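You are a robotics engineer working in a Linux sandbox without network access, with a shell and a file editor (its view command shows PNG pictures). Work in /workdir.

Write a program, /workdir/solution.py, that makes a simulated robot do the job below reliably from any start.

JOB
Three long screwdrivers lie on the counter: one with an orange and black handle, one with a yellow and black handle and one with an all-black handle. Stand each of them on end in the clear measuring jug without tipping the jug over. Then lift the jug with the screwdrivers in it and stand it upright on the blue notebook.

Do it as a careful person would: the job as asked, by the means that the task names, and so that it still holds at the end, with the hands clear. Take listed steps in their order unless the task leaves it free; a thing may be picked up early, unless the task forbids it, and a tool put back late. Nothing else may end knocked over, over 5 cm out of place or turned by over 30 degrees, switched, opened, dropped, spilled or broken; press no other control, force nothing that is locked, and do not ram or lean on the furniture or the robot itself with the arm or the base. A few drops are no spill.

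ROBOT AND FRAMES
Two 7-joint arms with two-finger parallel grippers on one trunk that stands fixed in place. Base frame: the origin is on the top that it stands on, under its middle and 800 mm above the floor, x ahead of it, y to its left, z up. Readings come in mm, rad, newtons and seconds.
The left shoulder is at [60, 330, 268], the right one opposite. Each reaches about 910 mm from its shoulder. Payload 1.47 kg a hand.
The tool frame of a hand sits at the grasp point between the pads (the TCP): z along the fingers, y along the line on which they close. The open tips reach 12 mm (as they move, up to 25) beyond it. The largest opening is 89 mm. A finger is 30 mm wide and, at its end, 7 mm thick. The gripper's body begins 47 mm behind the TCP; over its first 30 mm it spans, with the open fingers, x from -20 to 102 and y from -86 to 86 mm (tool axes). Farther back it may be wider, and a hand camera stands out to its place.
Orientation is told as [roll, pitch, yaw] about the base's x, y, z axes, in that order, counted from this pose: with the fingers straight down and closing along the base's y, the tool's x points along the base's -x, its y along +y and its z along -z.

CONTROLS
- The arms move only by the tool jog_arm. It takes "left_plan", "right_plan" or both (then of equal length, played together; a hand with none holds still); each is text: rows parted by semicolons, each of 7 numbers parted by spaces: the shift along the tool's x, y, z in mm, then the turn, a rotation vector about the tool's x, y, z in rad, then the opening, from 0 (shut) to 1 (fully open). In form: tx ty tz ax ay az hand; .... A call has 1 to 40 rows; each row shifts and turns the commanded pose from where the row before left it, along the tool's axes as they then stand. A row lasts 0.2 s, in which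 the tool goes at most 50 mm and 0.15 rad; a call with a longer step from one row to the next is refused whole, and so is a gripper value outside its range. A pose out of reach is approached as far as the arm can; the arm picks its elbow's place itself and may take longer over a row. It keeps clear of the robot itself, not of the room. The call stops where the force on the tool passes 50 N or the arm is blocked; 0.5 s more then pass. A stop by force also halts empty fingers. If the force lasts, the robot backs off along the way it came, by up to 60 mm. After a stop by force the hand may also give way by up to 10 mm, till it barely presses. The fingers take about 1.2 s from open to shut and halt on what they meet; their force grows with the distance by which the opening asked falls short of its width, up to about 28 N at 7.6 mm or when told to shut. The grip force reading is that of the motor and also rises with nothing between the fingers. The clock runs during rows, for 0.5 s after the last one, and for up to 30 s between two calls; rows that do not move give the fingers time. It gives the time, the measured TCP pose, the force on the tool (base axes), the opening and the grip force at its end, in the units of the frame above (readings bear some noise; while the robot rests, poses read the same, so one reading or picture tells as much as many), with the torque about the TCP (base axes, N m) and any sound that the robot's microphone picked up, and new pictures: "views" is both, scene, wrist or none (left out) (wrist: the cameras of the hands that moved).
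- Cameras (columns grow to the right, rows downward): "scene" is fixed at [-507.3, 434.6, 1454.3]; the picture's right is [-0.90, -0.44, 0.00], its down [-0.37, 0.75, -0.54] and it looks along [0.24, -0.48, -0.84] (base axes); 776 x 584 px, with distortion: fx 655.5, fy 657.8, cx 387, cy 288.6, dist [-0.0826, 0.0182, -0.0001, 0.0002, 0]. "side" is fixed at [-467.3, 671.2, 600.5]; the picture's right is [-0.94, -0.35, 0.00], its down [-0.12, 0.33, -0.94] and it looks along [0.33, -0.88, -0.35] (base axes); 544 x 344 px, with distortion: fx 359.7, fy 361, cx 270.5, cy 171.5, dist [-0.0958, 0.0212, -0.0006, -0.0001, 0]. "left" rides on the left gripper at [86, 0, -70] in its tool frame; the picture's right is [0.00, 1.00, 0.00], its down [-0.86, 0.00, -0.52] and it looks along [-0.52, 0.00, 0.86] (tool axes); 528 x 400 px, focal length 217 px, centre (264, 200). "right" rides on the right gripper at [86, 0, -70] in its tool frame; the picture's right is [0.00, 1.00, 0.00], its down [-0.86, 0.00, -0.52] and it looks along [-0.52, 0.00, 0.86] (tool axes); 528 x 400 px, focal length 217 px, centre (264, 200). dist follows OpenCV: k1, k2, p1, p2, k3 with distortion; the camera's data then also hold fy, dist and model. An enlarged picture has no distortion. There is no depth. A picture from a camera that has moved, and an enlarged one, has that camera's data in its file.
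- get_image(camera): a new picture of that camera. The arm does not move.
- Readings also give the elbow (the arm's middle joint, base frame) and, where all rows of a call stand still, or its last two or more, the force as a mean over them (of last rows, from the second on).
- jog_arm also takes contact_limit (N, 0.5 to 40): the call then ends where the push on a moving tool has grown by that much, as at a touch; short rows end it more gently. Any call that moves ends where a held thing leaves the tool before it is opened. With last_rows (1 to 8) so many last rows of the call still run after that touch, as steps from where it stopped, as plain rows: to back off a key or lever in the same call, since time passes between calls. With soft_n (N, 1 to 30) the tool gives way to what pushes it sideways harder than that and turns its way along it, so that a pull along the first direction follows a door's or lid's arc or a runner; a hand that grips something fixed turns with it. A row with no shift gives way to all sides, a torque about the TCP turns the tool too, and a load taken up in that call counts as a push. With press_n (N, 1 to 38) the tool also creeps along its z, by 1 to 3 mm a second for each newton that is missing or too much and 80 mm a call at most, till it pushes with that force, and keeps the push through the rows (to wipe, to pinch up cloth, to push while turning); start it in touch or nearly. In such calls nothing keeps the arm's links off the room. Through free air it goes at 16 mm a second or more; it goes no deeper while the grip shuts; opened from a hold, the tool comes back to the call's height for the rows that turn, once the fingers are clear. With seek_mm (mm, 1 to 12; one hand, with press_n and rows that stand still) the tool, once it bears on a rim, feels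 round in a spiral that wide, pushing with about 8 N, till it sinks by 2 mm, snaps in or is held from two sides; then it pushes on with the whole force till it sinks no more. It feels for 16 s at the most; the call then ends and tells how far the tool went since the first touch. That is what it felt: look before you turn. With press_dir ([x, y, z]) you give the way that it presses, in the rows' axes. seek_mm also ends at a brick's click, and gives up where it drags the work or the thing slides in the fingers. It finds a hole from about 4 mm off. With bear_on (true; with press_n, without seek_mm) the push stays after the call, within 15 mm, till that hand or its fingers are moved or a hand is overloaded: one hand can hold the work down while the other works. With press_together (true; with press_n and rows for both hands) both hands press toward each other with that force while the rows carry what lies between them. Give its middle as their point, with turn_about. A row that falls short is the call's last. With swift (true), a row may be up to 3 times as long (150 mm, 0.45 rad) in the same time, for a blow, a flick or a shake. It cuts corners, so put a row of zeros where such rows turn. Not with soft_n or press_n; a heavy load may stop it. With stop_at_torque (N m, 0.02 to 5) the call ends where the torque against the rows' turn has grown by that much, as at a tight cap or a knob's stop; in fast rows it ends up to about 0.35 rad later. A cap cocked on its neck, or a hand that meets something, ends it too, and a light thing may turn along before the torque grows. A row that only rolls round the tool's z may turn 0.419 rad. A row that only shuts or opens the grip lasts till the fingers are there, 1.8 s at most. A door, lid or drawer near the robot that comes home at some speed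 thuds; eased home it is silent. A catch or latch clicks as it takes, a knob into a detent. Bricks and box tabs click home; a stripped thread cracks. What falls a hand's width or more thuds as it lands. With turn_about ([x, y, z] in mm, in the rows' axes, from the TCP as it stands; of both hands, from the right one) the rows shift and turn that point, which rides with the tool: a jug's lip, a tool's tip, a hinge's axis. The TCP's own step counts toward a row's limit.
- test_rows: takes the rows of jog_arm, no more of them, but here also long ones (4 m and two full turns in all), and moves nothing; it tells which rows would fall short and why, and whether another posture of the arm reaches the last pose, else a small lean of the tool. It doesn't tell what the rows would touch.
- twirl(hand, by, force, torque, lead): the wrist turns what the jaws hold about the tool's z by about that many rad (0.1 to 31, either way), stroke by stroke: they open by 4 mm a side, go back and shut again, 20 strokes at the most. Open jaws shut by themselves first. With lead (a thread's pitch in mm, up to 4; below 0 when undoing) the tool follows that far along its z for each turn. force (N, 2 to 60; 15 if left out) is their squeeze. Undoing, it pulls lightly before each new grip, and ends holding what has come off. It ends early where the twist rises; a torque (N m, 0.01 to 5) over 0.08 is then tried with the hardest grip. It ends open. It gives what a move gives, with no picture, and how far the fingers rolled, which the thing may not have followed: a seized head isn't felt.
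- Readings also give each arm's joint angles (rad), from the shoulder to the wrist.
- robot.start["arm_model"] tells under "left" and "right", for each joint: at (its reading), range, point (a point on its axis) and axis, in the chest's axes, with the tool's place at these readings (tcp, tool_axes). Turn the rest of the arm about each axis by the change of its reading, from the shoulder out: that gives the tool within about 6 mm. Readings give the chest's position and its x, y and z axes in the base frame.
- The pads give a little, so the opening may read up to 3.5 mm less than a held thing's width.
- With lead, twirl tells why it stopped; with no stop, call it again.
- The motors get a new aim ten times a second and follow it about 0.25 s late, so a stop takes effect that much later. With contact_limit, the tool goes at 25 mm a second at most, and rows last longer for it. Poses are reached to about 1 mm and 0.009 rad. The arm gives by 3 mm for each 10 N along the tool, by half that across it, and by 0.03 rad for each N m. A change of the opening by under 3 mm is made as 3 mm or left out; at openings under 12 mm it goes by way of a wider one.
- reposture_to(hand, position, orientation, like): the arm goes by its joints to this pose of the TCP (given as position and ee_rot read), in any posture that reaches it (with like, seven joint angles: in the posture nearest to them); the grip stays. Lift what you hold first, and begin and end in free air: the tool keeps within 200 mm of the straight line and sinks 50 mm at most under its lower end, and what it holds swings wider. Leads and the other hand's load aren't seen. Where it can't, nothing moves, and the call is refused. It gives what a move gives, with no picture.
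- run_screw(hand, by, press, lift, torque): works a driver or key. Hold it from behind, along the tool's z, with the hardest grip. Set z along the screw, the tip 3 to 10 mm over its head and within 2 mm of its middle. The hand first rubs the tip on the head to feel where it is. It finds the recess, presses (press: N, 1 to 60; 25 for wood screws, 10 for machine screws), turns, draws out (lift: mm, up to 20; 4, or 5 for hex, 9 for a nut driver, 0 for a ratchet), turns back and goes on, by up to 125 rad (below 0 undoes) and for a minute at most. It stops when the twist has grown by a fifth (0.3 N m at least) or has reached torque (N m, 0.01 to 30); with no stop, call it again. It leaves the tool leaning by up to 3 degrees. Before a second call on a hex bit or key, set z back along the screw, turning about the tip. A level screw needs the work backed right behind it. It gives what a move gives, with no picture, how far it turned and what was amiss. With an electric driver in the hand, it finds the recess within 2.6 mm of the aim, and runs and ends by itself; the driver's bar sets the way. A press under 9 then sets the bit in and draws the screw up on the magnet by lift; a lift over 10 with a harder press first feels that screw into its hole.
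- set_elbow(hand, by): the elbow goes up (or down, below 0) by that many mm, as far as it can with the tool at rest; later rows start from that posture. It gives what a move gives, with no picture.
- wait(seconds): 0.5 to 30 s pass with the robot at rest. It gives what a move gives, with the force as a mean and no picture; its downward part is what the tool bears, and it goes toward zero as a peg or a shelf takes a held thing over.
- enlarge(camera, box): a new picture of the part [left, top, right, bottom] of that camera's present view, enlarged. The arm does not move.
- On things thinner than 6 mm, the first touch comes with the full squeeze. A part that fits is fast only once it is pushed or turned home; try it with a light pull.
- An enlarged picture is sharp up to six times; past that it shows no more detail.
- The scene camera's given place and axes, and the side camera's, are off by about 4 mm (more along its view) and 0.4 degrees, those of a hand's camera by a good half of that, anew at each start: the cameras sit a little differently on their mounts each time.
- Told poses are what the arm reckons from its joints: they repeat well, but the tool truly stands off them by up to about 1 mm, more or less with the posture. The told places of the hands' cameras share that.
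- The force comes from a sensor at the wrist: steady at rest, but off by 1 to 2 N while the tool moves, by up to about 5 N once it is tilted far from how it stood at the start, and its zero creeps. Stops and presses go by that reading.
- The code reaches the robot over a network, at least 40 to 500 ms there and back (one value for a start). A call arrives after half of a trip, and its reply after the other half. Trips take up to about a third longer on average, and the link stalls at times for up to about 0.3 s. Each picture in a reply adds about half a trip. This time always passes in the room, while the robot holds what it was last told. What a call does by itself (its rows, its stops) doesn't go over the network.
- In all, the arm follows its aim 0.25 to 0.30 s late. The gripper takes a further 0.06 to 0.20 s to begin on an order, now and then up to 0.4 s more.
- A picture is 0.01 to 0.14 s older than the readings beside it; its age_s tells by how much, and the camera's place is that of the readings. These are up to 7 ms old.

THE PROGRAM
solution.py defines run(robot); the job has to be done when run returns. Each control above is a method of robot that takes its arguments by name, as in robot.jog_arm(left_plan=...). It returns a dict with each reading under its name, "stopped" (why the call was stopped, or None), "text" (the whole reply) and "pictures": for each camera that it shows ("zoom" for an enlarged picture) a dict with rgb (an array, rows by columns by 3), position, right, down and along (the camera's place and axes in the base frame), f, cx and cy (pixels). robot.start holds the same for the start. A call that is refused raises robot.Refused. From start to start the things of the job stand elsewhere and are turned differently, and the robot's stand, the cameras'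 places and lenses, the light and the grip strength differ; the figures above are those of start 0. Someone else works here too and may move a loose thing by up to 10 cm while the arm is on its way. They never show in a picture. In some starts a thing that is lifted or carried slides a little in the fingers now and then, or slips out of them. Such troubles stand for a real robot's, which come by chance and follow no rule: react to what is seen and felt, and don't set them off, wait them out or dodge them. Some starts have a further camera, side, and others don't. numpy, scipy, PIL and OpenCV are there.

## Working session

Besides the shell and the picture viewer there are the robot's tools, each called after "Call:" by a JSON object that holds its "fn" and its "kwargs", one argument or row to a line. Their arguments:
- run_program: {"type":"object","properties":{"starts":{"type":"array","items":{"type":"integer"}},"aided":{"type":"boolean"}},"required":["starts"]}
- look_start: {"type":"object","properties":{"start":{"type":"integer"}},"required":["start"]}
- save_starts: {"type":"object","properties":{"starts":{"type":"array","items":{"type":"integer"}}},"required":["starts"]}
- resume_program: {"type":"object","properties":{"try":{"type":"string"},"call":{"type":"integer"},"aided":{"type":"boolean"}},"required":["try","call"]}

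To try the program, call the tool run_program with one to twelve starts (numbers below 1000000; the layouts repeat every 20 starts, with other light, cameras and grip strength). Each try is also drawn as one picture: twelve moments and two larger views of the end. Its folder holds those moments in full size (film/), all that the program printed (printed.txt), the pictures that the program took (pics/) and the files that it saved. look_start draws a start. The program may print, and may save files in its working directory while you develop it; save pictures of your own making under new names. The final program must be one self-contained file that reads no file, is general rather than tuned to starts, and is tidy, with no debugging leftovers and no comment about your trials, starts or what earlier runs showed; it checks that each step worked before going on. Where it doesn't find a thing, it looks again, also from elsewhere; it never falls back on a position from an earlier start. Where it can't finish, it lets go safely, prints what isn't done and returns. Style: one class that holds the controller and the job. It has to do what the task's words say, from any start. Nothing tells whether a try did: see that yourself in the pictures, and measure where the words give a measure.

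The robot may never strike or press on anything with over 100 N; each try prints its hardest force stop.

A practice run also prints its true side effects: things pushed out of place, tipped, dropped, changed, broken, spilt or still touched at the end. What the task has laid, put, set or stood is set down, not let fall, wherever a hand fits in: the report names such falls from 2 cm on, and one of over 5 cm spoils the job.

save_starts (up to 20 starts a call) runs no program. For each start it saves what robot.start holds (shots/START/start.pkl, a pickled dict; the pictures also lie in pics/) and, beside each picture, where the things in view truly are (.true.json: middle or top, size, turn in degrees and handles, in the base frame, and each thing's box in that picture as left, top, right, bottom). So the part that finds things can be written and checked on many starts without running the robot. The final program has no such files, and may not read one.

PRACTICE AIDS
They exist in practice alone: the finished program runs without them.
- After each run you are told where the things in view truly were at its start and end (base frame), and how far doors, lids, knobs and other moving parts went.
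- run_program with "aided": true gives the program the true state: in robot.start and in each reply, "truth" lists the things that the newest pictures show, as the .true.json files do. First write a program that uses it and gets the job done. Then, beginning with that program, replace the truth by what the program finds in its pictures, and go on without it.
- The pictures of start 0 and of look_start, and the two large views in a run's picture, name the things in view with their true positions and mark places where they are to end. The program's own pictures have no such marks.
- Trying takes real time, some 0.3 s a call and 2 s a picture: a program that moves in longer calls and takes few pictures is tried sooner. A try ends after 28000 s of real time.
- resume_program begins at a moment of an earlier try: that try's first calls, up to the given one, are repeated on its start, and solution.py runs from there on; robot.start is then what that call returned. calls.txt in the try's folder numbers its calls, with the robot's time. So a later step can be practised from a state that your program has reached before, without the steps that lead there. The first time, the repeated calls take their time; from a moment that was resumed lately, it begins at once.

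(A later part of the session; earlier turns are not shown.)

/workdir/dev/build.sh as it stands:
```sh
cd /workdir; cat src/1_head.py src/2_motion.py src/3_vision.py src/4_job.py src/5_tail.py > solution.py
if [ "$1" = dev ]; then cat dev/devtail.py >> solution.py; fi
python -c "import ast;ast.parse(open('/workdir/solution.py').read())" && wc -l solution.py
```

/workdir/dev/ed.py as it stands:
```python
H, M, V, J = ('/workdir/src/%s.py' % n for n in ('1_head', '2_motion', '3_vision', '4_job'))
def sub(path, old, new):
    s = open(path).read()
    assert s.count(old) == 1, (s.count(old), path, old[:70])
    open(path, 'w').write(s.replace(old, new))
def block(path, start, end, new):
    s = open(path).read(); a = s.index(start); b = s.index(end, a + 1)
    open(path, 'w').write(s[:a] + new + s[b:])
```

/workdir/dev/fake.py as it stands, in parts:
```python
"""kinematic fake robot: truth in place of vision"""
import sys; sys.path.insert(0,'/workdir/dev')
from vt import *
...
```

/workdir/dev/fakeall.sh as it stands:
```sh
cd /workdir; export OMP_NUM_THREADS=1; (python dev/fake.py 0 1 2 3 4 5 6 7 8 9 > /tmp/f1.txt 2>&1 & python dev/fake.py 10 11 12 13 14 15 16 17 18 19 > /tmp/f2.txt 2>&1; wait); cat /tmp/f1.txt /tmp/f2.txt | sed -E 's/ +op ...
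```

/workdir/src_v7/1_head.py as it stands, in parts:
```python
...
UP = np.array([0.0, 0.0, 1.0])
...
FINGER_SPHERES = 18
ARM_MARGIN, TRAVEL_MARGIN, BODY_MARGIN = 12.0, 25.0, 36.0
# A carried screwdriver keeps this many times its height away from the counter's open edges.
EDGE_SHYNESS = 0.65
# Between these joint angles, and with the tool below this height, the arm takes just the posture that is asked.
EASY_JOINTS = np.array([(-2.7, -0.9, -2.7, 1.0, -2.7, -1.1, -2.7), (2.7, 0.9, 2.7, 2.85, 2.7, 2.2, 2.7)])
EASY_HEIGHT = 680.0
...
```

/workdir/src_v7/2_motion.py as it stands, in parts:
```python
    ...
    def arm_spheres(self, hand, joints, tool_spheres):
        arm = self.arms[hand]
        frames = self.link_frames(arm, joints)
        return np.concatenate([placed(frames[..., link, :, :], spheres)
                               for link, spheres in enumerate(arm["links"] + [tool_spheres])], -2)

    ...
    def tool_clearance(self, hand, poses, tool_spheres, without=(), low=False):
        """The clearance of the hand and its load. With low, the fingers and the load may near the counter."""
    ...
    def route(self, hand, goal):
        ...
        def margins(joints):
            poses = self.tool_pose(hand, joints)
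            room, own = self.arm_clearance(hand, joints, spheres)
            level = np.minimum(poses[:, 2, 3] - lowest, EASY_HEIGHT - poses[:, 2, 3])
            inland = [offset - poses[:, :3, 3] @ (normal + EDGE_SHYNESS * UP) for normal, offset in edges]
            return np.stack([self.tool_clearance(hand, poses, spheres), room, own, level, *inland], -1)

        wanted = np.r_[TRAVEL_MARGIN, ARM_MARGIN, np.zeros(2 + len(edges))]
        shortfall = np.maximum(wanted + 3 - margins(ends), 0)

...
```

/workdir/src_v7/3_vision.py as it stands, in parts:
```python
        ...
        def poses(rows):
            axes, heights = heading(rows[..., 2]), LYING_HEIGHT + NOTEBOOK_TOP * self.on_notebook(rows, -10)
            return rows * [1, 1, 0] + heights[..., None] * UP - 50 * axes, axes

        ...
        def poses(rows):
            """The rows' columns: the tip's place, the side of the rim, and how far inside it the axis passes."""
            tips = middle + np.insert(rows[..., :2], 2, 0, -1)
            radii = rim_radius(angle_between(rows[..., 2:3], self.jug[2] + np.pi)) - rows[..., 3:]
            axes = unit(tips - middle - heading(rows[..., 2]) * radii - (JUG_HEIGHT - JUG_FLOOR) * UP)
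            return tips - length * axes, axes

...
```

```bash
cd /workdir; cp -r src src_v7b; python - <<'E'
import sys; sys.path.insert(0,'/workdir/dev')
from ed import *
sub(H,"""ARM_MARGIN, TRAVEL_MARGIN, BODY_MARGIN = 12.0, 25.0, 36.0
""","""ARM_MARGIN, TRAVEL_MARGIN, BODY_MARGIN = 12.0, 25.0, 36.0
# On their way, the forearm, the hand and its load stay this high above the counter, clear of cords.
TRAVEL_HEIGHT = 85.0
""")
sub(M,"""            level = np.minimum(poses[:, 2, 3] - lowest, EASY_HEIGHT - poses[:, 2, 3])
            inland = [offset - poses[:, :3, 3] @ (normal + EDGE_SHYNESS * UP) for normal, offset in edges]
            return np.stack([self.tool_clearance(hand, poses, spheres), room, own, level, *inland], -1)

        wanted = np.r_[TRAVEL_MARGIN, ARM_MARGIN, np.zeros(2 + len(edges))]
""","""            outer = self.arm_spheres(hand, joints, spheres)[:, self.arms[hand]["first"][4]:]
            height = (outer[..., 2] - outer[..., 3]).min(1)
            level = np.minimum(poses[:, 2, 3] - lowest, EASY_HEIGHT - poses[:, 2, 3])
            inland = [offset - poses[:, :3, 3] @ (normal + EDGE_SHYNESS * UP) for normal, offset in edges]
            return np.stack([self.tool_clearance(hand, poses, spheres), room, height, own, level, *inland], -1)

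        wanted = np.r_[TRAVEL_MARGIN, ARM_MARGIN, TRAVEL_HEIGHT, np.zeros(2 + len(edges))]
""")
E
cp /tmp/f1.txt /tmp/f1_old.txt; cp /tmp/f2.txt /tmp/f2_old.txt; timeout 560 bash dev/fakeall.sh | cut -c1-420
```

```text
start 0| P r 40 1.3 m3| S r 40 1.9 m2| P r 40 0.4 m1| S r 40 1.9 m2| P r 40 1.0 m1| S r 40 2.9 m3| J r 23 5.2 m2|Done.| time 11 moves 27 len 38| EXP 0 1721.0 1315.0 1.0 0.66 435 7 [-730. -790. 100. 467.34]|
start 1| P r 11 2.8 m1| S r 28 6.4 m3| P r 40 0.5 m2| S r 35 2.3 m3| P r 25 0.9 m1| S r 39 2.1 m2| J r 25 1.5 m1|Done.| time 10 moves 28 len 39| EXP 1 2234.0 1771.0 44.0 0.26 472 8 [-740. -800. 90. 290.]|
start 2| K r 113 1.6 m1| P l 30 4.0 m3| S l 33 2.2 m5| P l 40 0.7 m3| S l 39 1.5 m2| P l 40 0.6 m2| S l 38 2.9 m2| J l 40 0.2 m1|Done.| time 13 moves 31 len 40| EXP 2 1687.0 1159.0 0.0 0.75 526 9 [ -77.22 -607.22 740. 800. ]|
start 3| P l 48 6.5 m1| S l 40 1.2 m3| K r 40 0.9 m1| P l 18 2.2 m2| lay_down l 36 1.1 m1|Setback: the yellow screwdriver has to be taken anew.| P l 26 1.6 m3| S l 40 1.6 m3| P l 40 1.8 m3| S l 36 5.1 m1| J l 23 1.6 m3|Done.| time 12 moves 34 len 49| EXP 3 1736.0 1107.0 1.0 0.69 506 8 [ -8.88 -610. 740. 790. ]|
start 4| K r 113 1.7 m1| P l 40 0.6 m3| S l 40 1.1 m3| P l 9 3.0 m2| S l 33 1.8 m2| P l 40 1.6 m3| S l 30 5.7 m2| J l 40 0.2 m1|Done.| time 10 moves 30 len 39| EXP 4 1427.0 937.0 0.0 0.79 419 7 [-100. -610. 740. 800.]|
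start 5| P r 40 1.2 m2| S r 40 1.1 m2| P r 40 0.3 m1| S r 40 1.3 m3| P r 40 1.1 m2| S r 40 2.0 m4| J r 26 1.3 m2|Done.| time 10 moves 28 len 40| EXP 5 2013.0 1586.0 0.0 0.80 518 9 [-750. -740. 80. 180.]|
start 6| K r 40 1.3 m2| P l 40 1.6 m2| S l 38 3.4 m2| P l 40 0.5 m3| S l 40 1.0 m3| P l 4 5.1 m1| S l 9 5.8 m3| J l 38 0.8 m2|Done.| time 10 moves 32 len 43| EXP 6 1909.0 1472.0 0.0 0.74 463 8 [ -80. -860. 750. 400.]|
start 7| K r 40 0.9 m2| P l 18 6.4 m2| lay_down l 35 1.2 m2|Setback: the yellow screwdriver has to be taken anew.| P l 16 3.1 m3| S l 40 1.6 m4| P l 31 1.4 m4| S l 39 1.2 m2| P l 40 0.3 m1| S l 40 1.7 m3| J l 34 0.8 m2|Done.| time 13 moves 40 len 51| EXP 7 2015.0 1246.0 1.0 0.68 431 11 [ -90. -660. 750. 690.]|
start 8| P l 40 0.7 m2| S l 40 1.1 m4| K r 113 1.8 m1| P l 19 2.1 m2| S l 34 1.4 m2| P l 40 1.8 m2| S l 36 1.6 m2| J l 38 1.6 m2|Done.| time 11 moves 30 len 43| EXP 8 1812.0 1416.0 16.0 0.54 430 8 [ -80. -595.06 750. 800. ]|
start 9| P l 38 1.2 m1| S l 40 1.4 m3| K r 112 1.8 m1| P l 39 1.1 m3| S l 34 1.3 m2| P l 40 1.1 m1| S l 39 2.1 m3| J l 22 2.2 m2|Done.| time 11 moves 28 len 40| EXP 9 1221.0 858.0 0.0 0.80 429 8 [ -80. -650. 750. 740.]|
start 10| K r 40 0.8 m2| P l 32 2.4 m3| S l 40 1.5 m4| P l 40 1.0 m2| S l 40 1.5 m2| P l 27 1.6 m2| S l 36 1.4 m2| J l 37 0.4 m1|Done.| time 11 moves 30 len 40| EXP 10 1609.0 1065.0 0.0 1.04 461 8 [ -90. -670. 740. 600.]|
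start 11| P l 37 1.0 m1| S l 37 1.2 m2| K r 40 0.6 m1| P l 31 1.6 m4| S l 40 1.6 m1| P l 40 0.7 m2| S l 27 1.2 m5| J l 38 0.2 m1|Done.| time 10 moves 29 len 38| EXP 11 1929.0 1401.0 0.0 0.90 458 8 [ -90. -600. 740. 800.]|
start 12| P l 37 1.3 m1| S l 40 1.7 m2| P l 37 0.9 m1| S l 39 1.3 m2| K r 40 0.8 m2| P l 40 1.6 m4| S l 33 2.8 m3| J l 39 1.5 m1|Done.| time 11 moves 26 len 33| EXP 12 1507.0 997.0 3.0 0.67 431 7 [ 140. -610. 750. 790.]|
start 13| P l 10 2.9 m1| S l 32 3.4 m2| P l 40 0.5 m2| S l 34 1.4 m2| K r 108 1.8 m1| P l 40 2.8 m3| S l 39 2.3 m3| J l 40 0.2 m1|Done.| time 13 moves 26 len 39| EXP 13 1510.0 1026.0 0.0 0.79 436 7 [-100. -580. 740. 790.]|
start 14| P l 38 0.5 m3| S l 40 1.1 m2| K r 112 1.8 m1| P l 40 0.9 m1| S l 39 1.5 m2| P l 40 0.5 m1| S l 40 2.2 m2| J l 36 0.3 m1|Done.| time 11 moves 25 len 36| EXP 14 1335.0 997.0 13.0 0.56 432 6 [ -80. -594.1 750. 790. ]|
start 15| P l 40 0.6 m3| S l 40 1.1 m3| P l 40 0.7 m3| S l 32 1.5 m3| K r 40 1.1 m2| P l 39 1.0 m4| S l 40 1.5 m2| J l 38 0.6 m1|Done.| time 11 moves 32 len 44| EXP 15 1563.0 1063.0 0.0 0.78 438 8 [-110. -612.66 730. 800. ]|
start 16| K r 40 1.1 m2| P l 34 1.2 m2| S l 39 3.7 m2| P l 40 0.6 m2| S l 37 1.3 m2| P l 39 1.2 m3| S l 39 0.8 m2| J l 38 0.4 m1|Done.| time 10 moves 26 len 38| EXP 16 1521.0 1078.0 0.0 0.70 436 6 [-120. -845. 740. 400.]|
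start 17| K r 40 1.1 m2| P l 13 2.4 m2| S l 35 3.4 m2| P l 31 1.9 m3| S l 39 2.3 m6| P l 25 1.1 m3| S l 40 3.2 m2| J l 37 0.2 m1|Done.| time 9 moves 35 len 42| EXP 17 2362.0 1527.0 0.0 0.77 420 10 [ -94.3 -554.3 740. 790. ]|
start 18| K r 40 1.1 m2| P l 39 1.4 m1| S l 39 1.8 m2| P l 40 0.6 m2| S l 39 1.6 m3| P l 37 1.2 m2| S l 27 4.0 m3| J l 19 1.4 m1|Done.| time 11 moves 30 len 37| EXP 18 1431.0 932.0 0.0 0.81 441 8 [ -72.38 -870. 750. 390. ]|
start 19| K r 40 1.1 m2| P l 40 0.9 m3| S l 40 1.2 m3| P l 40 0.4 m1| S l 40 1.2 m3| P l 40 0.5 m2| S l 40 1.8 m2| J l 38 0.2 m1|Done.| time 11 moves 29 len 34| EXP 19 1652.0 1325.0 0.0 0.75 509 8 [ -90. -650. 740. 690.]|
```

```bash
cd /workdir; for s in 64 68 71 75; do echo "== $s"; grep -n -B14 "SETBACK" runs/024_start$s/log.txt | sed -E 's/ T \[[^]]*\]//; s/gap //; s/stopped in row ([0-9]+) \([a-z]+ hand\): TOUCH.*/T\1/; s/ +/ /g; s/\. / /g; s/\.\]/]/g; s/\[ /[/g' | grep -v "survey" | cut -c1-150; done
```

```text
== 64
49-39 rep l inspect/look_at [217 522 257] 88.8 F [0.4, 0.0, 0.1] dq 0.00 
51- plan pick_up 9 [2.9, 3.0, 3.6]
52-42 rep l handle_driver/pick_up [129 514 116] 88.8 F [0.4, 0.2, 0.1] dq 0.04 
53-43 jog l pick_up/set_opening [128 514 116] 62.0 F [0.3, 0.1, 0.1] rows 1 lim None 
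54- lying 44 fine_aim 0.55 change [1 -5 0]
55-45 jog l pick_up/glide [133 510 82] 62.0 F [0.4, 0.1, 0.4] rows 3 lim None 
56-46 jog l pick_up/glide [132 510 31] 62.0 F [0.5, 0.2, 0.3] rows 13 lim 5 
57-47 jog l pick_up/set_opening [132 510 31] 34.0 F [0.5, -0.8, 1.0] rows 1 lim None 
58-48 jog l pick_up/glide [132 510 116] 34.0 F [0.1, 0.2, -0.9] rows 8 lim None 
59- held 49 0.58 flip +1 slant 105 tip change 17 along -11
60- plan bring_over_jug 32 [2.4, 2.4, 2.6]
61-50 rep l stand_in_jug/bring_over_jug [146 568 141] 0.0 F [-2.0, 1.2, -0.7] dq 0.81 STOP stopped (left hand): the held thing left the tool; the comm
62- DEVIATES [0.21, -0.69, -0.37, 2.8, -1.61, 1.36, -0.4] [0.02, -0.65, -0.84, 2.7, -0.8, 1.44, -0.05]
63:SETBACK RuntimeError('stopped (left hand): the held thing left the tool; the commanded pose is now the measured one')
--
79-60 rep l inspect/look_at [327 572 296] 88.3 F [0.2, 0.1, -0.1] dq 0.02 
80-61 rep l inspect/look_at [158 643 257] 88.3 F [0.3, 0.1, 0.1] dq 0.01 
82- plan pick_up 40 [1.1, 1.5, 1.8]
83-64 rep l handle_driver/pick_up [181 790 272] 88.3 F [0.1, -0.2, -0.3] dq 0.00 
84-65 rep l handle_driver/pick_up [262 745 214] 88.3 F [-0.2, -0.1, -0.3] dq 0.01 
85-66 rep l handle_driver/pick_up [90 587 117] 88.3 F [0.1, 0.0, 0.0] dq 0.08 
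86-67 jog l pick_up/set_opening [90 587 117] 61.6 F [0.0, 0.0, 0.0] rows 1 lim None 
87- lying 68 fine_aim 0.71 change [3 -6 0]
88-69 jog l pick_up/glide [91 580 83] 61.6 F [0.3, 0.1, 0.0] rows 3 lim None 
89-70 jog l pick_up/glide [92 580 32] 61.6 F [0.2, -0.1, 0.1] rows 13 lim 5 
90-71 jog l pick_up/set_opening [92 580 33] 33.6 F [-0.2, 0.6, 0.4] rows 1 lim None 
91-72 jog l pick_up/glide [91 580 116] 0.8 F [0.5, -0.1, 0.1] rows 8 lim None STOP stopped in row 8 (left hand): the held thing left the tool; the com
92-74 jog l let_go/set_opening [91 580 116] 59.6 F [0.5, 0.0, 0.1] rows 1 lim None 
93:SETBACK RuntimeError('the black screwdriver has slipped out')
--
111- plan bring_over_jug 38 [4.2, 4.3, 4.5]
112-90 rep l stand_in_jug/bring_over_jug [462 420 390] 32.8 F [1.1, 0.0, -0.6] dq 0.07 
113-91 rep l stand_in_jug/bring_over_jug [475 462 401] 32.8 F [1.0, 0.0, -0.9] dq 0.00 
114- held 92 0.58 flip +1 slant 93 tip change 11 along -1
115- plan bring_over_jug 36 [3.5, 3.8, 3.9]
116-93 rep l stand_in_jug/bring_over_jug [476 460 403] 32.8 F [0.9, -0.2, -0.3] dq 0.00 
117- held 94 0.59 flip +1 slant 89 tip change 4 along 0
118- jug 95 jug_in_scene 0.17 [-10 -0] 
119-96 jog l stand_in_jug/glide [475 462 201] 32.8 F [0.6, -0.2, -0.5] rows 26 lim 4 
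120-97 wait [0.6, -0.1, -0.4] [0.03, 0.09, -0.05] [-0.2, 0.3, 0.1] [-0.04, -0.03, -0.01]
121-98 jog l lower/glide [475 461 176] 32.8 F [0.8, -0.1, 1.0] rows 30 lim 1.5 STOP T16
122-99 wait [0.8, -0.1, 0.8] [0.03, 0.08, -0.06] [-0.2, 0.2, 0.0] [-0.02, -0.03, -0.01]
123- jug 100 jug_in_scene 0.31 [80 -83] 
124-101 jog l stand_in_jug/glide [476 462 402] 32.8 F [0.8, -0.1, -0.6] rows 23 lim None 
125:SETBACK RuntimeError('the jug has moved')
--
132- standing 106 0.37 side -26 lean 18 tip [8 33]
133- jug 107 jug_in_scene 0.58 [-14 1] 
134- in jug ['yellow']
135- held 108 0.64 flip +1 slant 90 tip change 2 along 2
136- plan bring_over_jug 36 [5.8, 5.8, 5.9]
137-109 rep l stand_in_jug/bring_over_jug [508 298 410] 32.1 F [0.3, -0.1, -0.7] dq 0.05 
138-110 rep l stand_in_jug/bring_over_jug [526 463 402] 32.1 F [0.5, -0.5, -0.7] dq 0.01 
139- held 111 0.58 flip +1 slant 91 tip change 16 along -1
140- plan bring_over_jug 35 [5.3, 5.4, 5.6]
141-112 rep l stand_in_jug/bring_over_jug [526 463 404] 32.1 F [0.7, -0.2, -0.6] dq 0.01 
142- held 113 0.64 flip +1 slant 85 tip change 1 along -0
143- jug 114 jug_in_scene 0.55 [-14 1] 
144-115 jog l stand_in_jug/glide [526 462 222] 32.1 F [0.2, -0.3, 0.1] rows 26 lim 4 STOP T26
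145-116 jog l stand_in_jug/glide [526 464 405] 32.1 F [0.5, -0.3, -0.6] rows 19 lim None 
146:SETBACK RuntimeError("the orange screwdriver does not land on the jug's floor")
== 68
90-73 jog l pick_up/set_opening [339 329 121] 62.1 F [0.5, 0.1, 0.4] rows 1 lim None 
91- lying 74 fine_aim 0.65 change [-6 -1 0]
92-75 jog l pick_up/glide [340 329 87] 62.1 F [0.6, 0.0, 0.6] rows 3 lim None 
93-76 jog l pick_up/glide [340 330 36] 62.1 F [0.4, 0.1, 0.4] rows 13 lim 5 
94-77 jog l pick_up/set_opening [339 330 36] 34.0 F [1.0, -0.5, 0.9] rows 1 lim None 
95-78 jog l pick_up/glide [339 329 121] 34.0 F [0.5, 0.4, -0.6] rows 8 lim None 
96- held 79 0.68 flip +1 slant 105 tip change 5 along 3
97- plan bring_over_jug 11 [10.2, 10.3, 10.3]
98-80 rep l stand_in_jug/bring_over_jug [499 522 425] 33.5 F [0.1, -2.9, -0.6] dq 0.88 
99- DEVIATES [-2.05, -1.24, 1.55, 1.79, -0.6, 1.38, -1.61] [-2.47, -0.52, 2.43, 1.71, -1.26, 1.97, -1.25]
100- held 81 0.65 flip +1 slant 105 tip change 2 along -1
101- jug 82 jug_in_scene 0.42 [-2 -5] 
102-83 jog l stand_in_jug/glide [500 521 280] 33.5 F [0.0, -2.8, -0.3] rows 28 lim 4 STOP T21
103-84 jog l stand_in_jug/glide [500 521 425] 33.5 F [0.3, -2.7, -0.6] rows 15 lim None 
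104:SETBACK RuntimeError("the yellow screwdriver does not land on the jug's floor")
--
108-86 rep l inspect/look_at [452 462 322] 33.5 F [1.0, 0.0, -0.5] dq 0.11 
110- jug 89 inspect_jug 0.58 [0 -2] 
111- standing 89 0.70 side -73 lean 30 tip [-5 40]
112- standing 89 0.41 side 44 lean 18 tip [-22 18]
113- jug 90 jug_in_scene 0.42 [-2 -2] 
114- in jug ['black', 'orange']
115- held 91 0.68 flip +1 slant 105 tip change 2 along 0
116- plan bring_over_jug 30 [6.8, 6.8, 6.9]
117-92 rep l stand_in_jug/bring_over_jug [412 522 422] 33.5 F [-1.9, -0.5, -0.3] dq 0.06 
118- held 93 0.66 flip +1 slant 105 tip change 3 along 0
119- jug 94 jug_in_scene 0.36 [-2 -4] 
120-95 jog l stand_in_jug/glide [414 523 274] 33.5 F [-1.9, -0.1, -0.3] rows 28 lim 4 STOP T21
121-96 jog l stand_in_jug/glide [413 523 423] 33.5 F [-2.0, -0.1, -0.5] rows 15 lim None 
122:SETBACK RuntimeError("the yellow screwdriver does not land on the jug's floor")
--
163-126 rep l inspect/look_at [426 595 312] 88.8 F [0.1, 0.9, 0.4] dq 0.09 
165- jug 129 inspect_jug 0.63 [0 1] 
166- standing 129 0.65 side -72 lean 30 tip [-3 42]
167- standing 129 0.72 side -180 lean 21 tip [0 8]
168- standing 129 0.50 side 46 lean 13 tip [-4 31]
169- jug 130 jug_in_scene 0.17 [-0 -0] 
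170- in jug ['black', 'orange', 'yellow']
171-131 jog l move_jug/set_opening [426 595 311] 28.4 F [0.2, 0.8, 0.3] rows 1 lim None 
172- plan move_jug 39 [1.9, 2.0, 2.1]
173-132 rep l handle_jug/move_jug [425 596 265] 28.4 F [0.1, 0.5, 0.1] dq 0.10 
174- jug 133 check_jug_in_place 0.34 [-8 1] 
175-134 jog l move_jug/glide [429 589 145] 28.4 F [0.2, 0.5, 0.5] rows 28 lim 2.5 STOP T28
176-135 jog l move_jug/glide [425 595 276] 28.4 F [0.4, 0.5, 0.1] rows 14 lim None 
177:SETBACK RuntimeError("the fingers meet the jug's rim")
== 71
92-74 jog l take_hand/set_opening [412 424 311] 88.9 F [0.4, 0.1, -0.1] rows 1 lim None 
93- plan look_at 40 [0.4, 0.5, 0.6]
94-75 rep l inspect/look_at [62 608 256] 88.9 F [0.3, 0.3, -0.1] dq 0.03 
96- plan pick_up 35 [1.6, 2.3, 2.3]
97-78 rep l handle_driver/pick_up [248 774 277] 88.9 F [0.2, 0.4, -0.6] dq 0.01 
98-79 rep l handle_driver/pick_up [134 540 116] 88.9 F [1.1, -0.3, 0.6] dq 0.09 
99-80 jog l pick_up/set_opening [133 541 117] 61.9 F [1.0, -0.3, 0.4] rows 1 lim None 
100- lying 81 fine_aim 0.89 change [0 2 0]
101-82 jog l pick_up/glide [135 542 82] 61.9 F [0.9, -0.1, 0.4] rows 3 lim None 
102-83 jog l pick_up/glide [134 543 32] 61.9 F [1.2, 0.0, 0.4] rows 13 lim 5 
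103-84 jog l pick_up/set_opening [134 542 32] 24.8 F [1.7, 0.1, 2.1] rows 1 lim None 
104-85 jog l pick_up/set_opening [135 543 32] 61.6 F [1.0, 0.0, 0.4] rows 1 lim None 
105-86 jog l pick_up/glide [135 543 117] 61.6 F [1.1, -0.1, 0.2] rows 8 lim None 
106:SETBACK RuntimeError('the black screwdriver is not well between the fingers')
--
115-93 jog l pick_up/set_opening [97 586 114] 61.6 F [0.7, -0.1, 0.4] rows 1 lim None 
116- lying 94 fine_aim 0.68 change [7 -2 0]
117-95 jog l pick_up/glide [98 587 78] 61.6 F [0.5, -0.1, 0.0] rows 3 lim None 
118-96 jog l pick_up/glide [98 587 28] 61.6 F [0.5, -0.1, 0.1] rows 13 lim 5 
119-97 jog l pick_up/set_opening [98 587 28] 33.6 F [0.5, 0.3, 0.4] rows 1 lim None 
120-98 jog l pick_up/glide [99 586 113] 33.6 F [0.8, 0.2, -0.8] rows 8 lim None 
121- held 99 0.63 flip +1 slant 90 tip change 5 along -3
122- plan bring_over_jug 10 [5.0, 5.7, 6.8]
123-100 reposture_to REFUSED it found no way there; nothing moved [-0.58, -0.88, -0.92, 2.87, -0.78, 1.05, 1.31] [-0.52, -0.65, 0.57, 2.54, -0.87, 1.4
124-101 rep l stand_in_jug/bring_over_jug [177 621 257] 33.6 F [1.2, 0.4, -0.9] dq 0.01 
125-102 rep l stand_in_jug/bring_over_jug [328 502 355] 33.6 F [1.3, 1.1, -1.0] dq 0.03 
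126-103 rep l stand_in_jug/bring_over_jug [440 357 416] 33.6 F [0.8, 1.4, -1.4] dq 0.03 
127- held 104 0.58 flip +1 slant 89 tip change 1 along -1
128- jug 105 jug_in_scene 0.53 [-4 -2] 
129:SETBACK RuntimeError('the jug has moved')
== 75
90-72 jog l pick_up/glide [369 245 82] 61.6 F [-0.1, 0.3, -0.4] rows 3 lim None 
91-73 jog l pick_up/glide [369 245 31] 61.6 F [-0.1, 0.6, -0.3] rows 13 lim 5 
92-74 jog l pick_up/set_opening [369 245 31] 33.6 F [0.2, 0.5, -0.2] rows 1 lim None 
93-75 jog l pick_up/glide [368 245 117] 33.6 F [0.1, 0.3, -1.7] rows 8 lim None 
94- held 76 0.49 flip +1 slant 72 tip change 3 along 2
95- plan bring_over_jug 40 [1.5, 1.7, 1.8]
96-77 rep l stand_in_jug/bring_over_jug [484 384 428] 33.6 F [0.0, 0.3, -1.3] dq 0.01 
97- held 78 0.65 flip +1 slant 73 tip change 3 along 2
98- jug 79 jug_in_scene 0.64 [-6 6] 
99-80 jog l stand_in_jug/glide [484 384 221] 33.6 F [-0.2, 0.3, -1.0] rows 27 lim 4 
100-81 wait [-0.1, 0.4, -1.0] [0.02, -0.01, -0.08] [-0.2, 0.0, -0.1] [0.01, -0.03, 0.01]
101-82 jog l lower/glide [484 384 216] 33.6 F [0.0, 0.6, 0.1] rows 30 lim 1.5 STOP T5
102-83 wait [-0.1, 0.5, 0.0] [0.08, -0.01, -0.06] [-0.4, 0.0, -0.1] [0.01, -0.05, 0.01]
103-84 jog l stand_in_jug/glide [482 383 428] 33.6 F [-0.1, 0.4, -1.6] rows 22 lim None 
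104:SETBACK RuntimeError("the orange screwdriver does not land on the jug's floor")
```

```bash
cd /workdir; cp -r src src_v8; bash dev/build.sh dev
```

```text
1644 solution.py
```

Call:
{"fn": "run_program", "kwargs": {
  "starts": [76,77,78,79,80,81,82,83,84,85,86,87]
}}

```text
start 76: the program ran to its end; ended at 340 s after 166 calls; force stops 0; side effects: none; picture: runs/025_start76/film.png
truly, at the start (base frame, mm): cross screwdriver middle [287.0, -225.0, 16.0], turned 18.0 degrees; measuring jug middle [446.0, 46.0, 73.0], turned 173.0 degrees; flat screwdriver middle [229.0, -106.0, 15.0], turned 5.0 degrees; nut driver middle [359.0, 298.0, 15.0], turned 44.0 degrees; notebook middle [618.0, 250.0, 7.0], turned 121.0 degrees; 60 watt test bulb middle [480.0, -300.0, 96.0], turned 180.0 degrees
truly, at the end (base frame, mm): cross screwdriver middle [646.0, 230.0, 117.0], turned 122.0 degrees; measuring jug middle [603.0, 258.0, 86.0], turned 140.0 degrees; flat screwdriver middle [580.0, 259.0, 119.0], turned -16.0 degrees; nut driver middle [628.0, 280.0, 128.0], turned -95.0 degrees; notebook middle [618.0, 250.0, 7.0], turned 121.0 degrees; pen middle [660.0, 30.0, 5.0], turned -10.0 degrees
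Setback: the black screwdriver has slipped out.
Done.
calls 166 clock 333.2 real 527

start 77: the program ran to its end; ended at 324 s after 166 calls; force stops 0; side effects: none; picture: runs/025_start77/film.png
truly, at the start (base frame, mm): cross screwdriver middle [290.0, 147.0, 17.0], turned 3.0 degrees; measuring jug middle [520.0, 405.0, 73.0], turned -90.0 degrees; flat screwdriver middle [334.0, 292.0, 15.0], turned 14.0 degrees; nut driver middle [112.0, 645.0, 15.0], turned -62.0 degrees; notebook middle [575.0, 627.0, 7.0], turned -1.0 degrees; 60 watt test bulb middle [480.0, 100.0, 96.0], turned 180.0 degrees; shut inverter's cover screw middle [210.0, -190.0, 146.0], turned -90.0 degrees; test lamp's white plug middle [211.0, 39.0, 19.0], turned -106.0 degrees; test lamp cord middle [335.0, 87.0, 5.0]; shut inverter's mains plug middle [211.0, -71.0, 19.0], turned 173.0 degrees; shut inverter power switch middle [171.0, -230.0, 109.0], turned to -11.0 degrees (shut -11.0, open 11.0); test lamp middle [480.0, 100.0, 34.0], turned 180.0 degrees
truly, at the end (base frame, mm): cross screwdriver middle [559.0, 635.0, 106.0], turned -109.0 degrees; measuring jug middle [556.0, 618.0, 86.0], turned -140.0 degrees; flat screwdriver middle [598.0, 649.0, 121.0], turned -170.0 degrees; nut driver middle [538.0, 642.0, 125.0], turned -91.0 degrees; notebook middle [575.0, 627.0, 7.0], turned -1.0 degrees; shut inverter's cover screw middle [439.0, -450.0, 146.0], turned -90.0 degrees; black wing nut middle [370.0, -692.0, 229.0], turned -90.0 degrees; red wing nut middle [270.0, -692.0, 229.0], turned -90.0 degrees; shut inverter's cover middle [324.0, -320.0, 88.0], turned -90.0 degrees; shut inverter fuse cap middle [479.0, -420.0, 83.0], turned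 -90.0 degrees; shut inverter middle [340.0, -320.0, 76.0], turned -90.0 degrees; orange vent cap of cell 1 middle [362.0, -775.0, 212.0], turned -90.0 degrees; orange vent cap of cell 4 middle [278.0, -775.0, 212.0], turned -90.0 degrees; shut inverter's red lead middle [444.0, -468.0, 9.0]; shut inverter's black lead middle [468.0, -484.0, 9.0]; pen middle [660.0, 430.0, 5.0], turned -10.0 degrees
truly, parts that move: shut inverter power switch turns from -11 (shut) to 11 (open) degrees: -11 at the start, -11 to -11 on the way, -11 at the end
Setback: the black screwdriver has slipped out.
Done.
calls 166 clock 318.7 real 543

start 78: the program ran to its end; ended at 289 s after 133 calls; force stops 0; side effects: none; picture: runs/025_start78/film.png
truly, at the start (base frame, mm): cross screwdriver middle [297.0, -240.0, 16.0], turned 159.0 degrees; measuring jug middle [500.0, 35.0, 73.0], turned 92.0 degrees; flat screwdriver middle [148.0, -120.0, 15.0], turned 175.0 degrees; nut driver middle [355.0, 186.0, 15.0], turned -172.0 degrees; notebook middle [652.0, 281.0, 7.0], turned 5.0 degrees; 60 watt test bulb middle [480.0, -300.0, 96.0], turned 180.0 degrees; counter test board fuse middle [610.0, -238.0, 70.0], turned -90.0 degrees; test lamp middle [480.0, -300.0, 34.0], turned 180.0 degrees; test lamp cord middle [342.0, -326.0, 5.0]
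truly, at the end (base frame, mm): cross screwdriver middle [670.0, 256.0, 113.0], turned 123.0 degrees; measuring jug middle [656.0, 266.0, 86.0], turned -84.0 degrees; flat screwdriver middle [648.0, 317.0, 119.0], turned -108.0 degrees; nut driver middle [680.0, 310.0, 130.0], turned -131.0 degrees; notebook middle [652.0, 281.0, 7.0], turned 5.0 degrees; pen middle [660.0, 30.0, 5.0], turned -10.0 degrees
Done.
calls 133 clock 286.7 real 460

start 79: the program ran to its end; ended at 283 s after 129 calls; force stops 0; side effects: none; picture: runs/025_start79/film.png
truly, at the start (base frame, mm): cross screwdriver middle [305.0, 66.0, 11.0], turned 16.0 degrees; measuring jug middle [520.0, 305.0, 73.0], turned -90.0 degrees; flat screwdriver middle [194.0, 190.0, 15.0], turned -167.0 degrees; nut driver middle [194.0, 603.0, 15.0], turned 129.0 degrees; notebook middle [580.0, 567.0, 7.0], turned 80.0 degrees; 60 watt test bulb middle [480.0, 0.0, 96.0], turned 180.0 degrees; test lamp cord middle [337.0, -23.0, 7.0]; test lamp's white plug middle [211.0, -61.0, 19.0], turned 15.0 degrees; test lamp middle [480.0, 0.0, 34.0], turned 180.0 degrees; counter test board fuse middle [610.0, 62.0, 70.0], turned -90.0 degrees
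truly, at the end (base frame, mm): cross screwdriver middle [557.0, 584.0, 116.0], turned -44.0 degrees; measuring jug middle [577.0, 553.0, 86.0], turned -88.0 degrees; flat screwdriver middle [593.0, 598.0, 124.0], turned -120.0 degrees; nut driver middle [552.0, 535.0, 129.0], turned 46.0 degrees; notebook middle [580.0, 567.0, 7.0], turned 80.0 degrees; pen middle [660.0, 330.0, 5.0], turned -10.0 degrees
truly, parts that move: screwdriver drawer slides from 0 (shut) to 360 (open) mm: 0 at the start, 0 to 0 on the way, 0 at the end; left counter socket switch turns from -11 (shut) to 11 (open) degrees: -11 at the start, -11 to -11 on the way, -11 at the end; right counter socket switch turns from -11 (shut) to 11 (open) degrees: -11 at the start, -11 to -11 on the way, -11 at the end; shut inverter power switch turns from -11 (shut) to 11 (open) degrees: -11 at the start, -11 to -11 on the way, -11 at the end
Done.
calls 129 clock 275.7 real 513

start 80: the program ran to its end; ended at 312 s after 149 calls; force stops 0; side effects: none; picture: runs/025_start80/film.png
truly, at the start (base frame, mm): cross screwdriver middle [-320.0, -220.0, 15.0], turned 0.0 degrees; measuring jug middle [-470.0, -516.0, 73.0], turned 0.0 degrees; flat screwdriver middle [-326.0, -359.0, 15.0], turned -96.0 degrees; nut driver middle [-111.0, -377.0, 15.0], turned -26.0 degrees; notebook middle [-660.0, -620.0, 7.0], turned 178.0 degrees
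truly, at the end (base frame, mm): cross screwdriver middle [-630.0, -611.0, 111.0], turned 153.0 degrees; measuring jug middle [-637.0, -602.0, 86.0], turned -32.0 degrees; flat screwdriver middle [-665.0, -621.0, 119.0], turned 82.0 degrees; nut driver middle [-666.0, -561.0, 132.0], turned -72.0 degrees; notebook middle [-660.0, -620.0, 7.0], turned 178.0 degrees; pen middle [-660.0, -430.0, 5.0], turned 170.0 degrees; open inverter's cover screw middle [-673.0, -303.0, 10.0], turned 0.0 degrees; steel screw dish middle [-660.0, -270.0, 11.0], turned 90.0 degrees
truly, parts that move: left counter socket switch turns from -11 (shut) to 11 (open) degrees: -11 at the start, -11 to -11 on the way, -11 at the end; right counter socket switch turns from -11 (shut) to 11 (open) degrees: -11 at the start, -11 to -11 on the way, -11 at the end
Setback: the yellow screwdriver has to be taken anew.
Done.
calls 149 clock 305.9 real 484

start 81: the program ran to its end; ended at 427 s after 191 calls; force stops 0; side effects: none; picture: runs/025_start81/film.png
truly, at the start (base frame, mm): cross screwdriver middle [-303.0, -198.0, 15.0], turned 85.0 degrees; measuring jug middle [-465.0, -363.0, 73.0], turned 119.0 degrees; flat screwdriver middle [-189.0, -416.0, 15.0], turned -167.0 degrees; nut driver middle [-332.0, -656.0, 15.0], turned 104.0 degrees; notebook middle [-579.0, -634.0, 7.0], turned -75.0 degrees
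truly, at the end (base frame, mm): cross screwdriver middle [-582.0, -619.0, 107.0], turned -146.0 degrees; measuring jug middle [-585.0, -625.0, 86.0], turned 133.0 degrees; flat screwdriver middle [-546.0, -667.0, 119.0], turned 146.0 degrees; nut driver middle [-605.0, -656.0, 131.0], turned 20.0 degrees; notebook middle [-579.0, -634.0, 7.0], turned -75.0 degrees; pen middle [-660.0, -430.0, 5.0], turned 170.0 degrees; open inverter's cover screw middle [-673.0, -303.0, 10.0], turned 0.0 degrees; open inverter's cover screw middle [-647.0, -281.0, 10.0], turned 40.0 degrees; steel screw dish middle [-660.0, -270.0, 11.0], turned 90.0 degrees
Setback: the jug has moved.
Setback: the black screwdriver does not land on the jug's floor.
Setback: the black screwdriver does not land on the jug's floor.
Done.
calls 191 clock 420.6 real 664

start 82: the program ran to its end; ended at 377 s after 156 calls; force stops 0; side effects: none; picture: runs/025_start82/film.png
truly, at the start (base frame, mm): cross screwdriver middle [297.0, 206.0, 15.0], turned -118.0 degrees; measuring jug middle [499.0, 348.0, 73.0], turned -81.0 degrees; flat screwdriver middle [300.0, 340.0, 15.0], turned 180.0 degrees; nut driver middle [185.0, 444.0, 15.0], turned -172.0 degrees; notebook middle [503.0, 697.0, 7.0], turned 82.0 degrees; 60 watt test bulb middle [480.0, 100.0, 96.0], turned -180.0 degrees; shut inverter's cover screw middle [209.0, -190.0, 146.0], turned -90.0 degrees; test lamp's white plug middle [211.0, 39.0, 19.0], turned -35.0 degrees; test lamp cord middle [190.0, 97.0, 24.0]; shut inverter's mains plug middle [210.0, -71.0, 19.0], turned 173.0 degrees; test lamp middle [480.0, 100.0, 34.0], turned -180.0 degrees; shut inverter power switch middle [171.0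, -230.0, 109.0], turned to -11.0 degrees (shut -11.0, open 11.0)
truly, at the end (base frame, mm): cross screwdriver middle [467.0, 704.0, 117.0], turned -35.0 degrees; measuring jug middle [508.0, 684.0, 86.0], turned -80.0 degrees; flat screwdriver middle [498.0, 737.0, 118.0], turned -68.0 degrees; nut driver middle [478.0, 675.0, 128.0], turned 40.0 degrees; notebook middle [503.0, 697.0, 7.0], turned 82.0 degrees; shut inverter's cover middle [324.0, -320.0, 88.0], turned -90.0 degrees; shut inverter's cover screw middle [439.0, -190.0, 146.0], turned -90.0 degrees; shut inverter fuse cap middle [478.0, -420.0, 83.0], turned -90.0 degrees; shut inverter's cover screw middle [209.0, -190.0, 146.0], turned -90.0 degrees; shut inverter middle [340.0, -320.0, 76.0], turned -90.0 degrees; shut inverter charge rate switch middle [171.0, -410.0, 109.0], turned to -11.0 degrees (shut -11.0, open 11.0); shut inverter power switch middle [171.0, -230.0, 109.0], turned to -11.0 degrees (shut -11.0, open 11.0); black wing nut middle [370.0, -692.0, 229.0], turned -90.0 degrees; shut inverter's red lead middle [444.0, -468.0, 9.0]; red wing nut middle [270.0, -692.0, 229.0], turned -90.0 degrees; shut inverter's mains cord middle [533.0, -235.0, 10.0]
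truly, parts that move: shut inverter power switch turns from -11 (shut) to 11 (open) degrees: -11 at the start, -11 to -11 on the way, -11 at the end; shut inverter charge rate switch turns from -11 (shut) to 11 (open) degrees: -11 at the start, -11 to -11 on the way, -11 at the end; left counter socket switch turns from -11 (shut) to 11 (open) degrees: -11 at the start, -11 to -11 on the way, -11 at the end
Setback: the yellow screwdriver is not well between the fingers.
Done.
calls 156 clock 368.4 real 560

start 83: the program ran to its end; ended at 410 s after 189 calls; force stops 0; side effects: none; picture: runs/025_start83/film.png
truly, at the start (base frame, mm): cross screwdriver middle [320.0, 220.0, 15.0], turned -180.0 degrees; measuring jug middle [520.0, 405.0, 73.0], turned -90.0 degrees; flat screwdriver middle [295.0, 305.0, 15.0], turned -8.0 degrees; nut driver middle [60.0, 491.0, 15.0], turned 149.0 degrees; notebook middle [621.0, 714.0, 7.0], turned -74.0 degrees; 60 watt test bulb middle [480.0, 100.0, 96.0], turned -180.0 degrees; shut inverter's cover screw middle [210.0, -190.0, 146.0], turned -90.0 degrees; test lamp's white plug middle [211.0, 39.0, 19.0], turned -35.0 degrees; test lamp cord middle [190.0, 98.0, 24.0]; shut inverter's mains plug middle [211.0, -71.0, 19.0], turned 173.0 degrees; test lamp middle [480.0, 100.0, 34.0], turned -180.0 degrees; shut inverter power switch middle [171.0, -230.0, 109.0], turned to -11.0 degrees (shut -11.0, open 11.0)
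truly, at the end (base frame, mm): cross screwdriver middle [602.0, 739.0, 115.0], turned -74.0 degrees; measuring jug middle [606.0, 717.0, 86.0], turned 147.0 degrees; flat screwdriver middle [639.0, 724.0, 114.0], turned -145.0 degrees; nut driver middle [648.0, 703.0, 119.0], turned 122.0 degrees; notebook middle [621.0, 714.0, 7.0], turned -74.0 degrees; shut inverter's cover middle [324.0, -320.0, 88.0], turned -90.0 degrees; shut inverter's cover screw middle [439.0, -190.0, 146.0], turned -90.0 degrees; shut inverter fuse cap middle [479.0, -420.0, 83.0], turned -90.0 degrees; shut inverter's cover screw middle [210.0, -190.0, 146.0], turned -90.0 degrees; shut inverter middle [340.0, -320.0, 76.0], turned -90.0 degrees; shut inverter power switch middle [171.0, -230.0, 109.0], turned to -11.0 degrees (shut -11.0, open 11.0); black wing nut middle [370.0, -692.0, 229.0], turned -90.0 degrees; shut inverter's red lead middle [444.0, -468.0, 9.0]; red wing nut middle [270.0, -692.0, 229.0], turned -90.0 degrees; shut inverter's mains cord middle [533.0, -235.0, 10.0]; shut inverter's black lead middle [468.0, -484.0, 9.0]
truly, parts that move: shut inverter power switch turns from -11 (shut) to 11 (open) degrees: -11 at the start, -11 to -11 on the way, -11 at the end; left cupboard door turns from 0 (shut) to 105 (open) degrees: 0 at the start, 0 to 0 on the way, 0 at the end
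Setback: the yellow screwdriver has to be taken anew.
Setback: the black screwdriver has to be taken anew.
Done.
calls 189 clock 402.9 real 629

start 84: the program ran to its end; ended at 327 s after 152 calls; force stops 0; side effects: none; picture: runs/025_start84/film.png
truly, at the start (base frame, mm): cross screwdriver middle [310.0, 159.0, 15.0], turned 140.0 degrees; measuring jug middle [520.0, 405.0, 73.0], turned -90.0 degrees; flat screwdriver middle [382.0, 363.0, 15.0], turned -86.0 degrees; nut driver middle [178.0, 557.0, 15.0], turned 42.0 degrees; notebook middle [419.0, 664.0, 7.0], turned 165.0 degrees; 60 watt test bulb middle [480.0, 100.0, 96.0], turned 180.0 degrees; shut inverter's cover screw middle [209.0, -190.0, 146.0], turned -90.0 degrees; test lamp's white plug middle [211.0, 39.0, 19.0], turned -42.0 degrees; test lamp cord middle [351.0, 72.0, 5.0]; shut inverter's mains plug middle [210.0, -71.0, 19.0], turned 173.0 degrees; test lamp middle [480.0, 100.0, 34.0], turned 180.0 degrees; shut inverter power switch middle [171.0, -230.0, 109.0], turned to -11.0 degrees (shut -11.0, open 11.0); counter test board fuse middle [610.0, 162.0, 70.0], turned -90.0 degrees; shut inverter's cover middle [324.0, -320.0, 88.0], turned -90.0 degrees
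truly, at the end (base frame, mm): cross screwdriver middle [394.0, 679.0, 114.0], turned -38.0 degrees; measuring jug middle [420.0, 646.0, 86.0], turned -89.0 degrees; flat screwdriver middle [424.0, 700.0, 122.0], turned -69.0 degrees; nut driver middle [393.0, 631.0, 129.0], turned 15.0 degrees; notebook middle [419.0, 664.0, 7.0], turned 165.0 degrees; red wing nut middle [270.0, -692.0, 229.0], turned -90.0 degrees; black wing nut middle [370.0, -692.0, 229.0], turned -90.0 degrees; orange vent cap of cell 4 middle [278.0, -775.0, 212.0], turned -90.0 degrees; shut inverter's cover screw middle [209.0, -450.0, 146.0], turned -90.0 degrees; orange vent cap of cell 1 middle [362.0, -775.0, 212.0], turned -90.0 degrees; orange vent cap of cell 2 middle [362.0, -830.0, 212.0], turned -90.0 degrees; shut inverter's cover middle [324.0, -320.0, 88.0], turned -90.0 degrees; blue test battery middle [320.0, -790.0, 117.0], turned -90.0 degrees; orange vent cap of cell 3 middle [362.0, -885.0, 212.0], turned -90.0 degrees; shut inverter's red lug middle [204.0, -540.0, 5.0], turned 180.0 degrees; shut inverter's black lug middle [204.0, -595.0, 5.0], turned 180.0 degrees
truly, parts that move: shut inverter power switch turns from -11 (shut) to 11 (open) degrees: -11 at the start, -11 to -11 on the way, -11 at the end
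Setback: the hand does not get down to the black screwdriver.
Setback: the black screwdriver has moved.
Done.
calls 152 clock 319.7 real 517

start 85: the program ran to its end; ended at 256 s after 128 calls; force stops 0; side effects: none; picture: runs/025_start85/film.png
truly, at the start (base frame, mm): cross screwdriver middle [-292.0, -93.0, 17.0], turned 177.0 degrees; measuring jug middle [-520.0, -355.0, 73.0], turned 90.0 degrees; flat screwdriver middle [-118.0, -289.0, 15.0], turned 13.0 degrees; nut driver middle [-300.0, -658.0, 15.0], turned -90.0 degrees; notebook middle [-571.0, -647.0, 7.0], turned 59.0 degrees
truly, at the end (base frame, mm): cross screwdriver middle [-580.0, -653.0, 103.0], turned 104.0 degrees; measuring jug middle [-572.0, -629.0, 86.0], turned 57.0 degrees; flat screwdriver middle [-614.0, -653.0, 124.0], turned 8.0 degrees; nut driver middle [-540.0, -643.0, 129.0], turned -173.0 degrees; notebook middle [-571.0, -647.0, 7.0], turned 59.0 degrees; pen middle [-660.0, -380.0, 5.0], turned 170.0 degrees
truly, parts that move: screwdriver drawer slides from 0 (shut) to 360 (open) mm: 0 at the start, 0 to 0 on the way, 0 at the end; spanner drawer slides from 0 (shut) to 360 (open) mm: 0 at the start, 0 to 0 on the way, 0 at the end; left counter socket switch turns from -11 (shut) to 11 (open) degrees: -11 at the start, -11 to -11 on the way, -11 at the end; right counter socket switch turns from -11 (shut) to 11 (open) degrees: -11 at the start, -11 to -11 on the way, -11 at the end
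Done.
calls 128 clock 249.3 real 435

start 86: the program ran to its end; ended at 294 s after 129 calls; force stops 0; side effects: none; picture: runs/025_start86/film.png
truly, at the start (base frame, mm): cross screwdriver middle [362.0, -295.0, 15.0], turned 102.0 degrees; measuring jug middle [520.0, 5.0, 73.0], turned -90.0 degrees; flat screwdriver middle [175.0, -89.0, 15.0], turned 0.0 degrees; nut driver middle [336.0, 86.0, 15.0], turned 32.0 degrees; notebook middle [592.0, 267.0, 7.0], turned -170.0 degrees; 60 watt test bulb middle [480.0, -300.0, 96.0], turned 180.0 degrees; counter test board fuse middle [610.0, -238.0, 70.0], turned -90.0 degrees; test lamp middle [480.0, -300.0, 34.0], turned 180.0 degrees; test lamp cord middle [378.0, -332.0, 7.0]
truly, at the end (base frame, mm): cross screwdriver middle [569.0, 235.0, 116.0], turned 38.0 degrees; measuring jug middle [598.0, 251.0, 86.0], turned -59.0 degrees; flat screwdriver middle [606.0, 231.0, 123.0], turned 145.0 degrees; nut driver middle [557.0, 283.0, 127.0], turned -38.0 degrees; notebook middle [592.0, 267.0, 7.0], turned -170.0 degrees; pen middle [660.0, 30.0, 5.0], turned -10.0 degrees; open inverter's cover screw middle [673.0, -97.0, 10.0], turned 180.0 degrees
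Done.
calls 129 clock 286.4 real 457

start 87: the program ran to its end; ended at 386 s after 156 calls; force stops 0; side effects: none; picture: runs/025_start87/film.png
truly, at the start (base frame, mm): cross screwdriver middle [261.0, 53.0, 15.0], turned -170.0 degrees; measuring jug middle [520.0, 305.0, 73.0], turned -90.0 degrees; flat screwdriver middle [163.0, 227.0, 15.0], turned -11.0 degrees; nut driver middle [90.0, 506.0, 15.0], turned -65.0 degrees; notebook middle [615.0, 582.0, 7.0], turned -74.0 degrees; 60 watt test bulb middle [480.0, 0.0, 96.0], turned 180.0 degrees; shut inverter's cover screw middle [439.0, -290.0, 146.0], turned -90.0 degrees; test lamp middle [480.0, 0.0, 34.0], turned 180.0 degrees; counter test board fuse middle [610.0, 62.0, 70.0], turned -90.0 degrees; test lamp cord middle [335.0, -22.0, 6.0]; test lamp's white plug middle [211.0, -61.0, 19.0], turned -161.0 degrees
truly, at the end (base frame, mm): cross screwdriver middle [642.0, 572.0, 107.0], turned -110.0 degrees; measuring jug middle [606.0, 565.0, 86.0], turned -143.0 degrees; flat screwdriver middle [588.0, 562.0, 117.0], turned -7.0 degrees; nut driver middle [596.0, 606.0, 129.0], turned -56.0 degrees; notebook middle [615.0, 582.0, 7.0], turned -74.0 degrees; shut inverter's cover screw middle [439.0, -550.0, 146.0], turned -90.0 degrees; black wing nut middle [370.0, -792.0, 229.0], turned -90.0 degrees; shut inverter's cover middle [324.0, -420.0, 88.0], turned -90.0 degrees; shut inverter charge rate switch middle [171.0, -510.0, 109.0], turned to -11.0 degrees (shut -11.0, open 11.0); shut inverter fuse cap middle [479.0, -520.0, 83.0], turned -90.0 degrees; shut inverter middle [340.0, -420.0, 76.0], turned -90.0 degrees; orange vent cap of cell 1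 middle [362.0, -875.0, 212.0], turned -90.0 degrees; shut inverter's cover screw middle [210.0, -290.0, 146.0], turned -90.0 degrees; shut inverter power switch middle [171.0, -330.0, 109.0], turned to -11.0 degrees (shut -11.0, open 11.0); shut inverter's red lug middle [204.0, -640.0, 5.0], turned -180.0 degrees; orange vent cap of cell 2 middle [362.0, -930.0, 212.0], turned -90.0 degrees
truly, parts that move: shut inverter power switch turns from -11 (shut) to 11 (open) degrees: -11 at the start, -11 to -11 on the way, -11 at the end; shut inverter charge rate switch turns from -11 (shut) to 11 (open) degrees: -11 at the start, -11 to -11 on the way, -11 at the end
Setback: the yellow screwdriver has to be taken anew.
Done.
calls 156 clock 376.9 real 563
```

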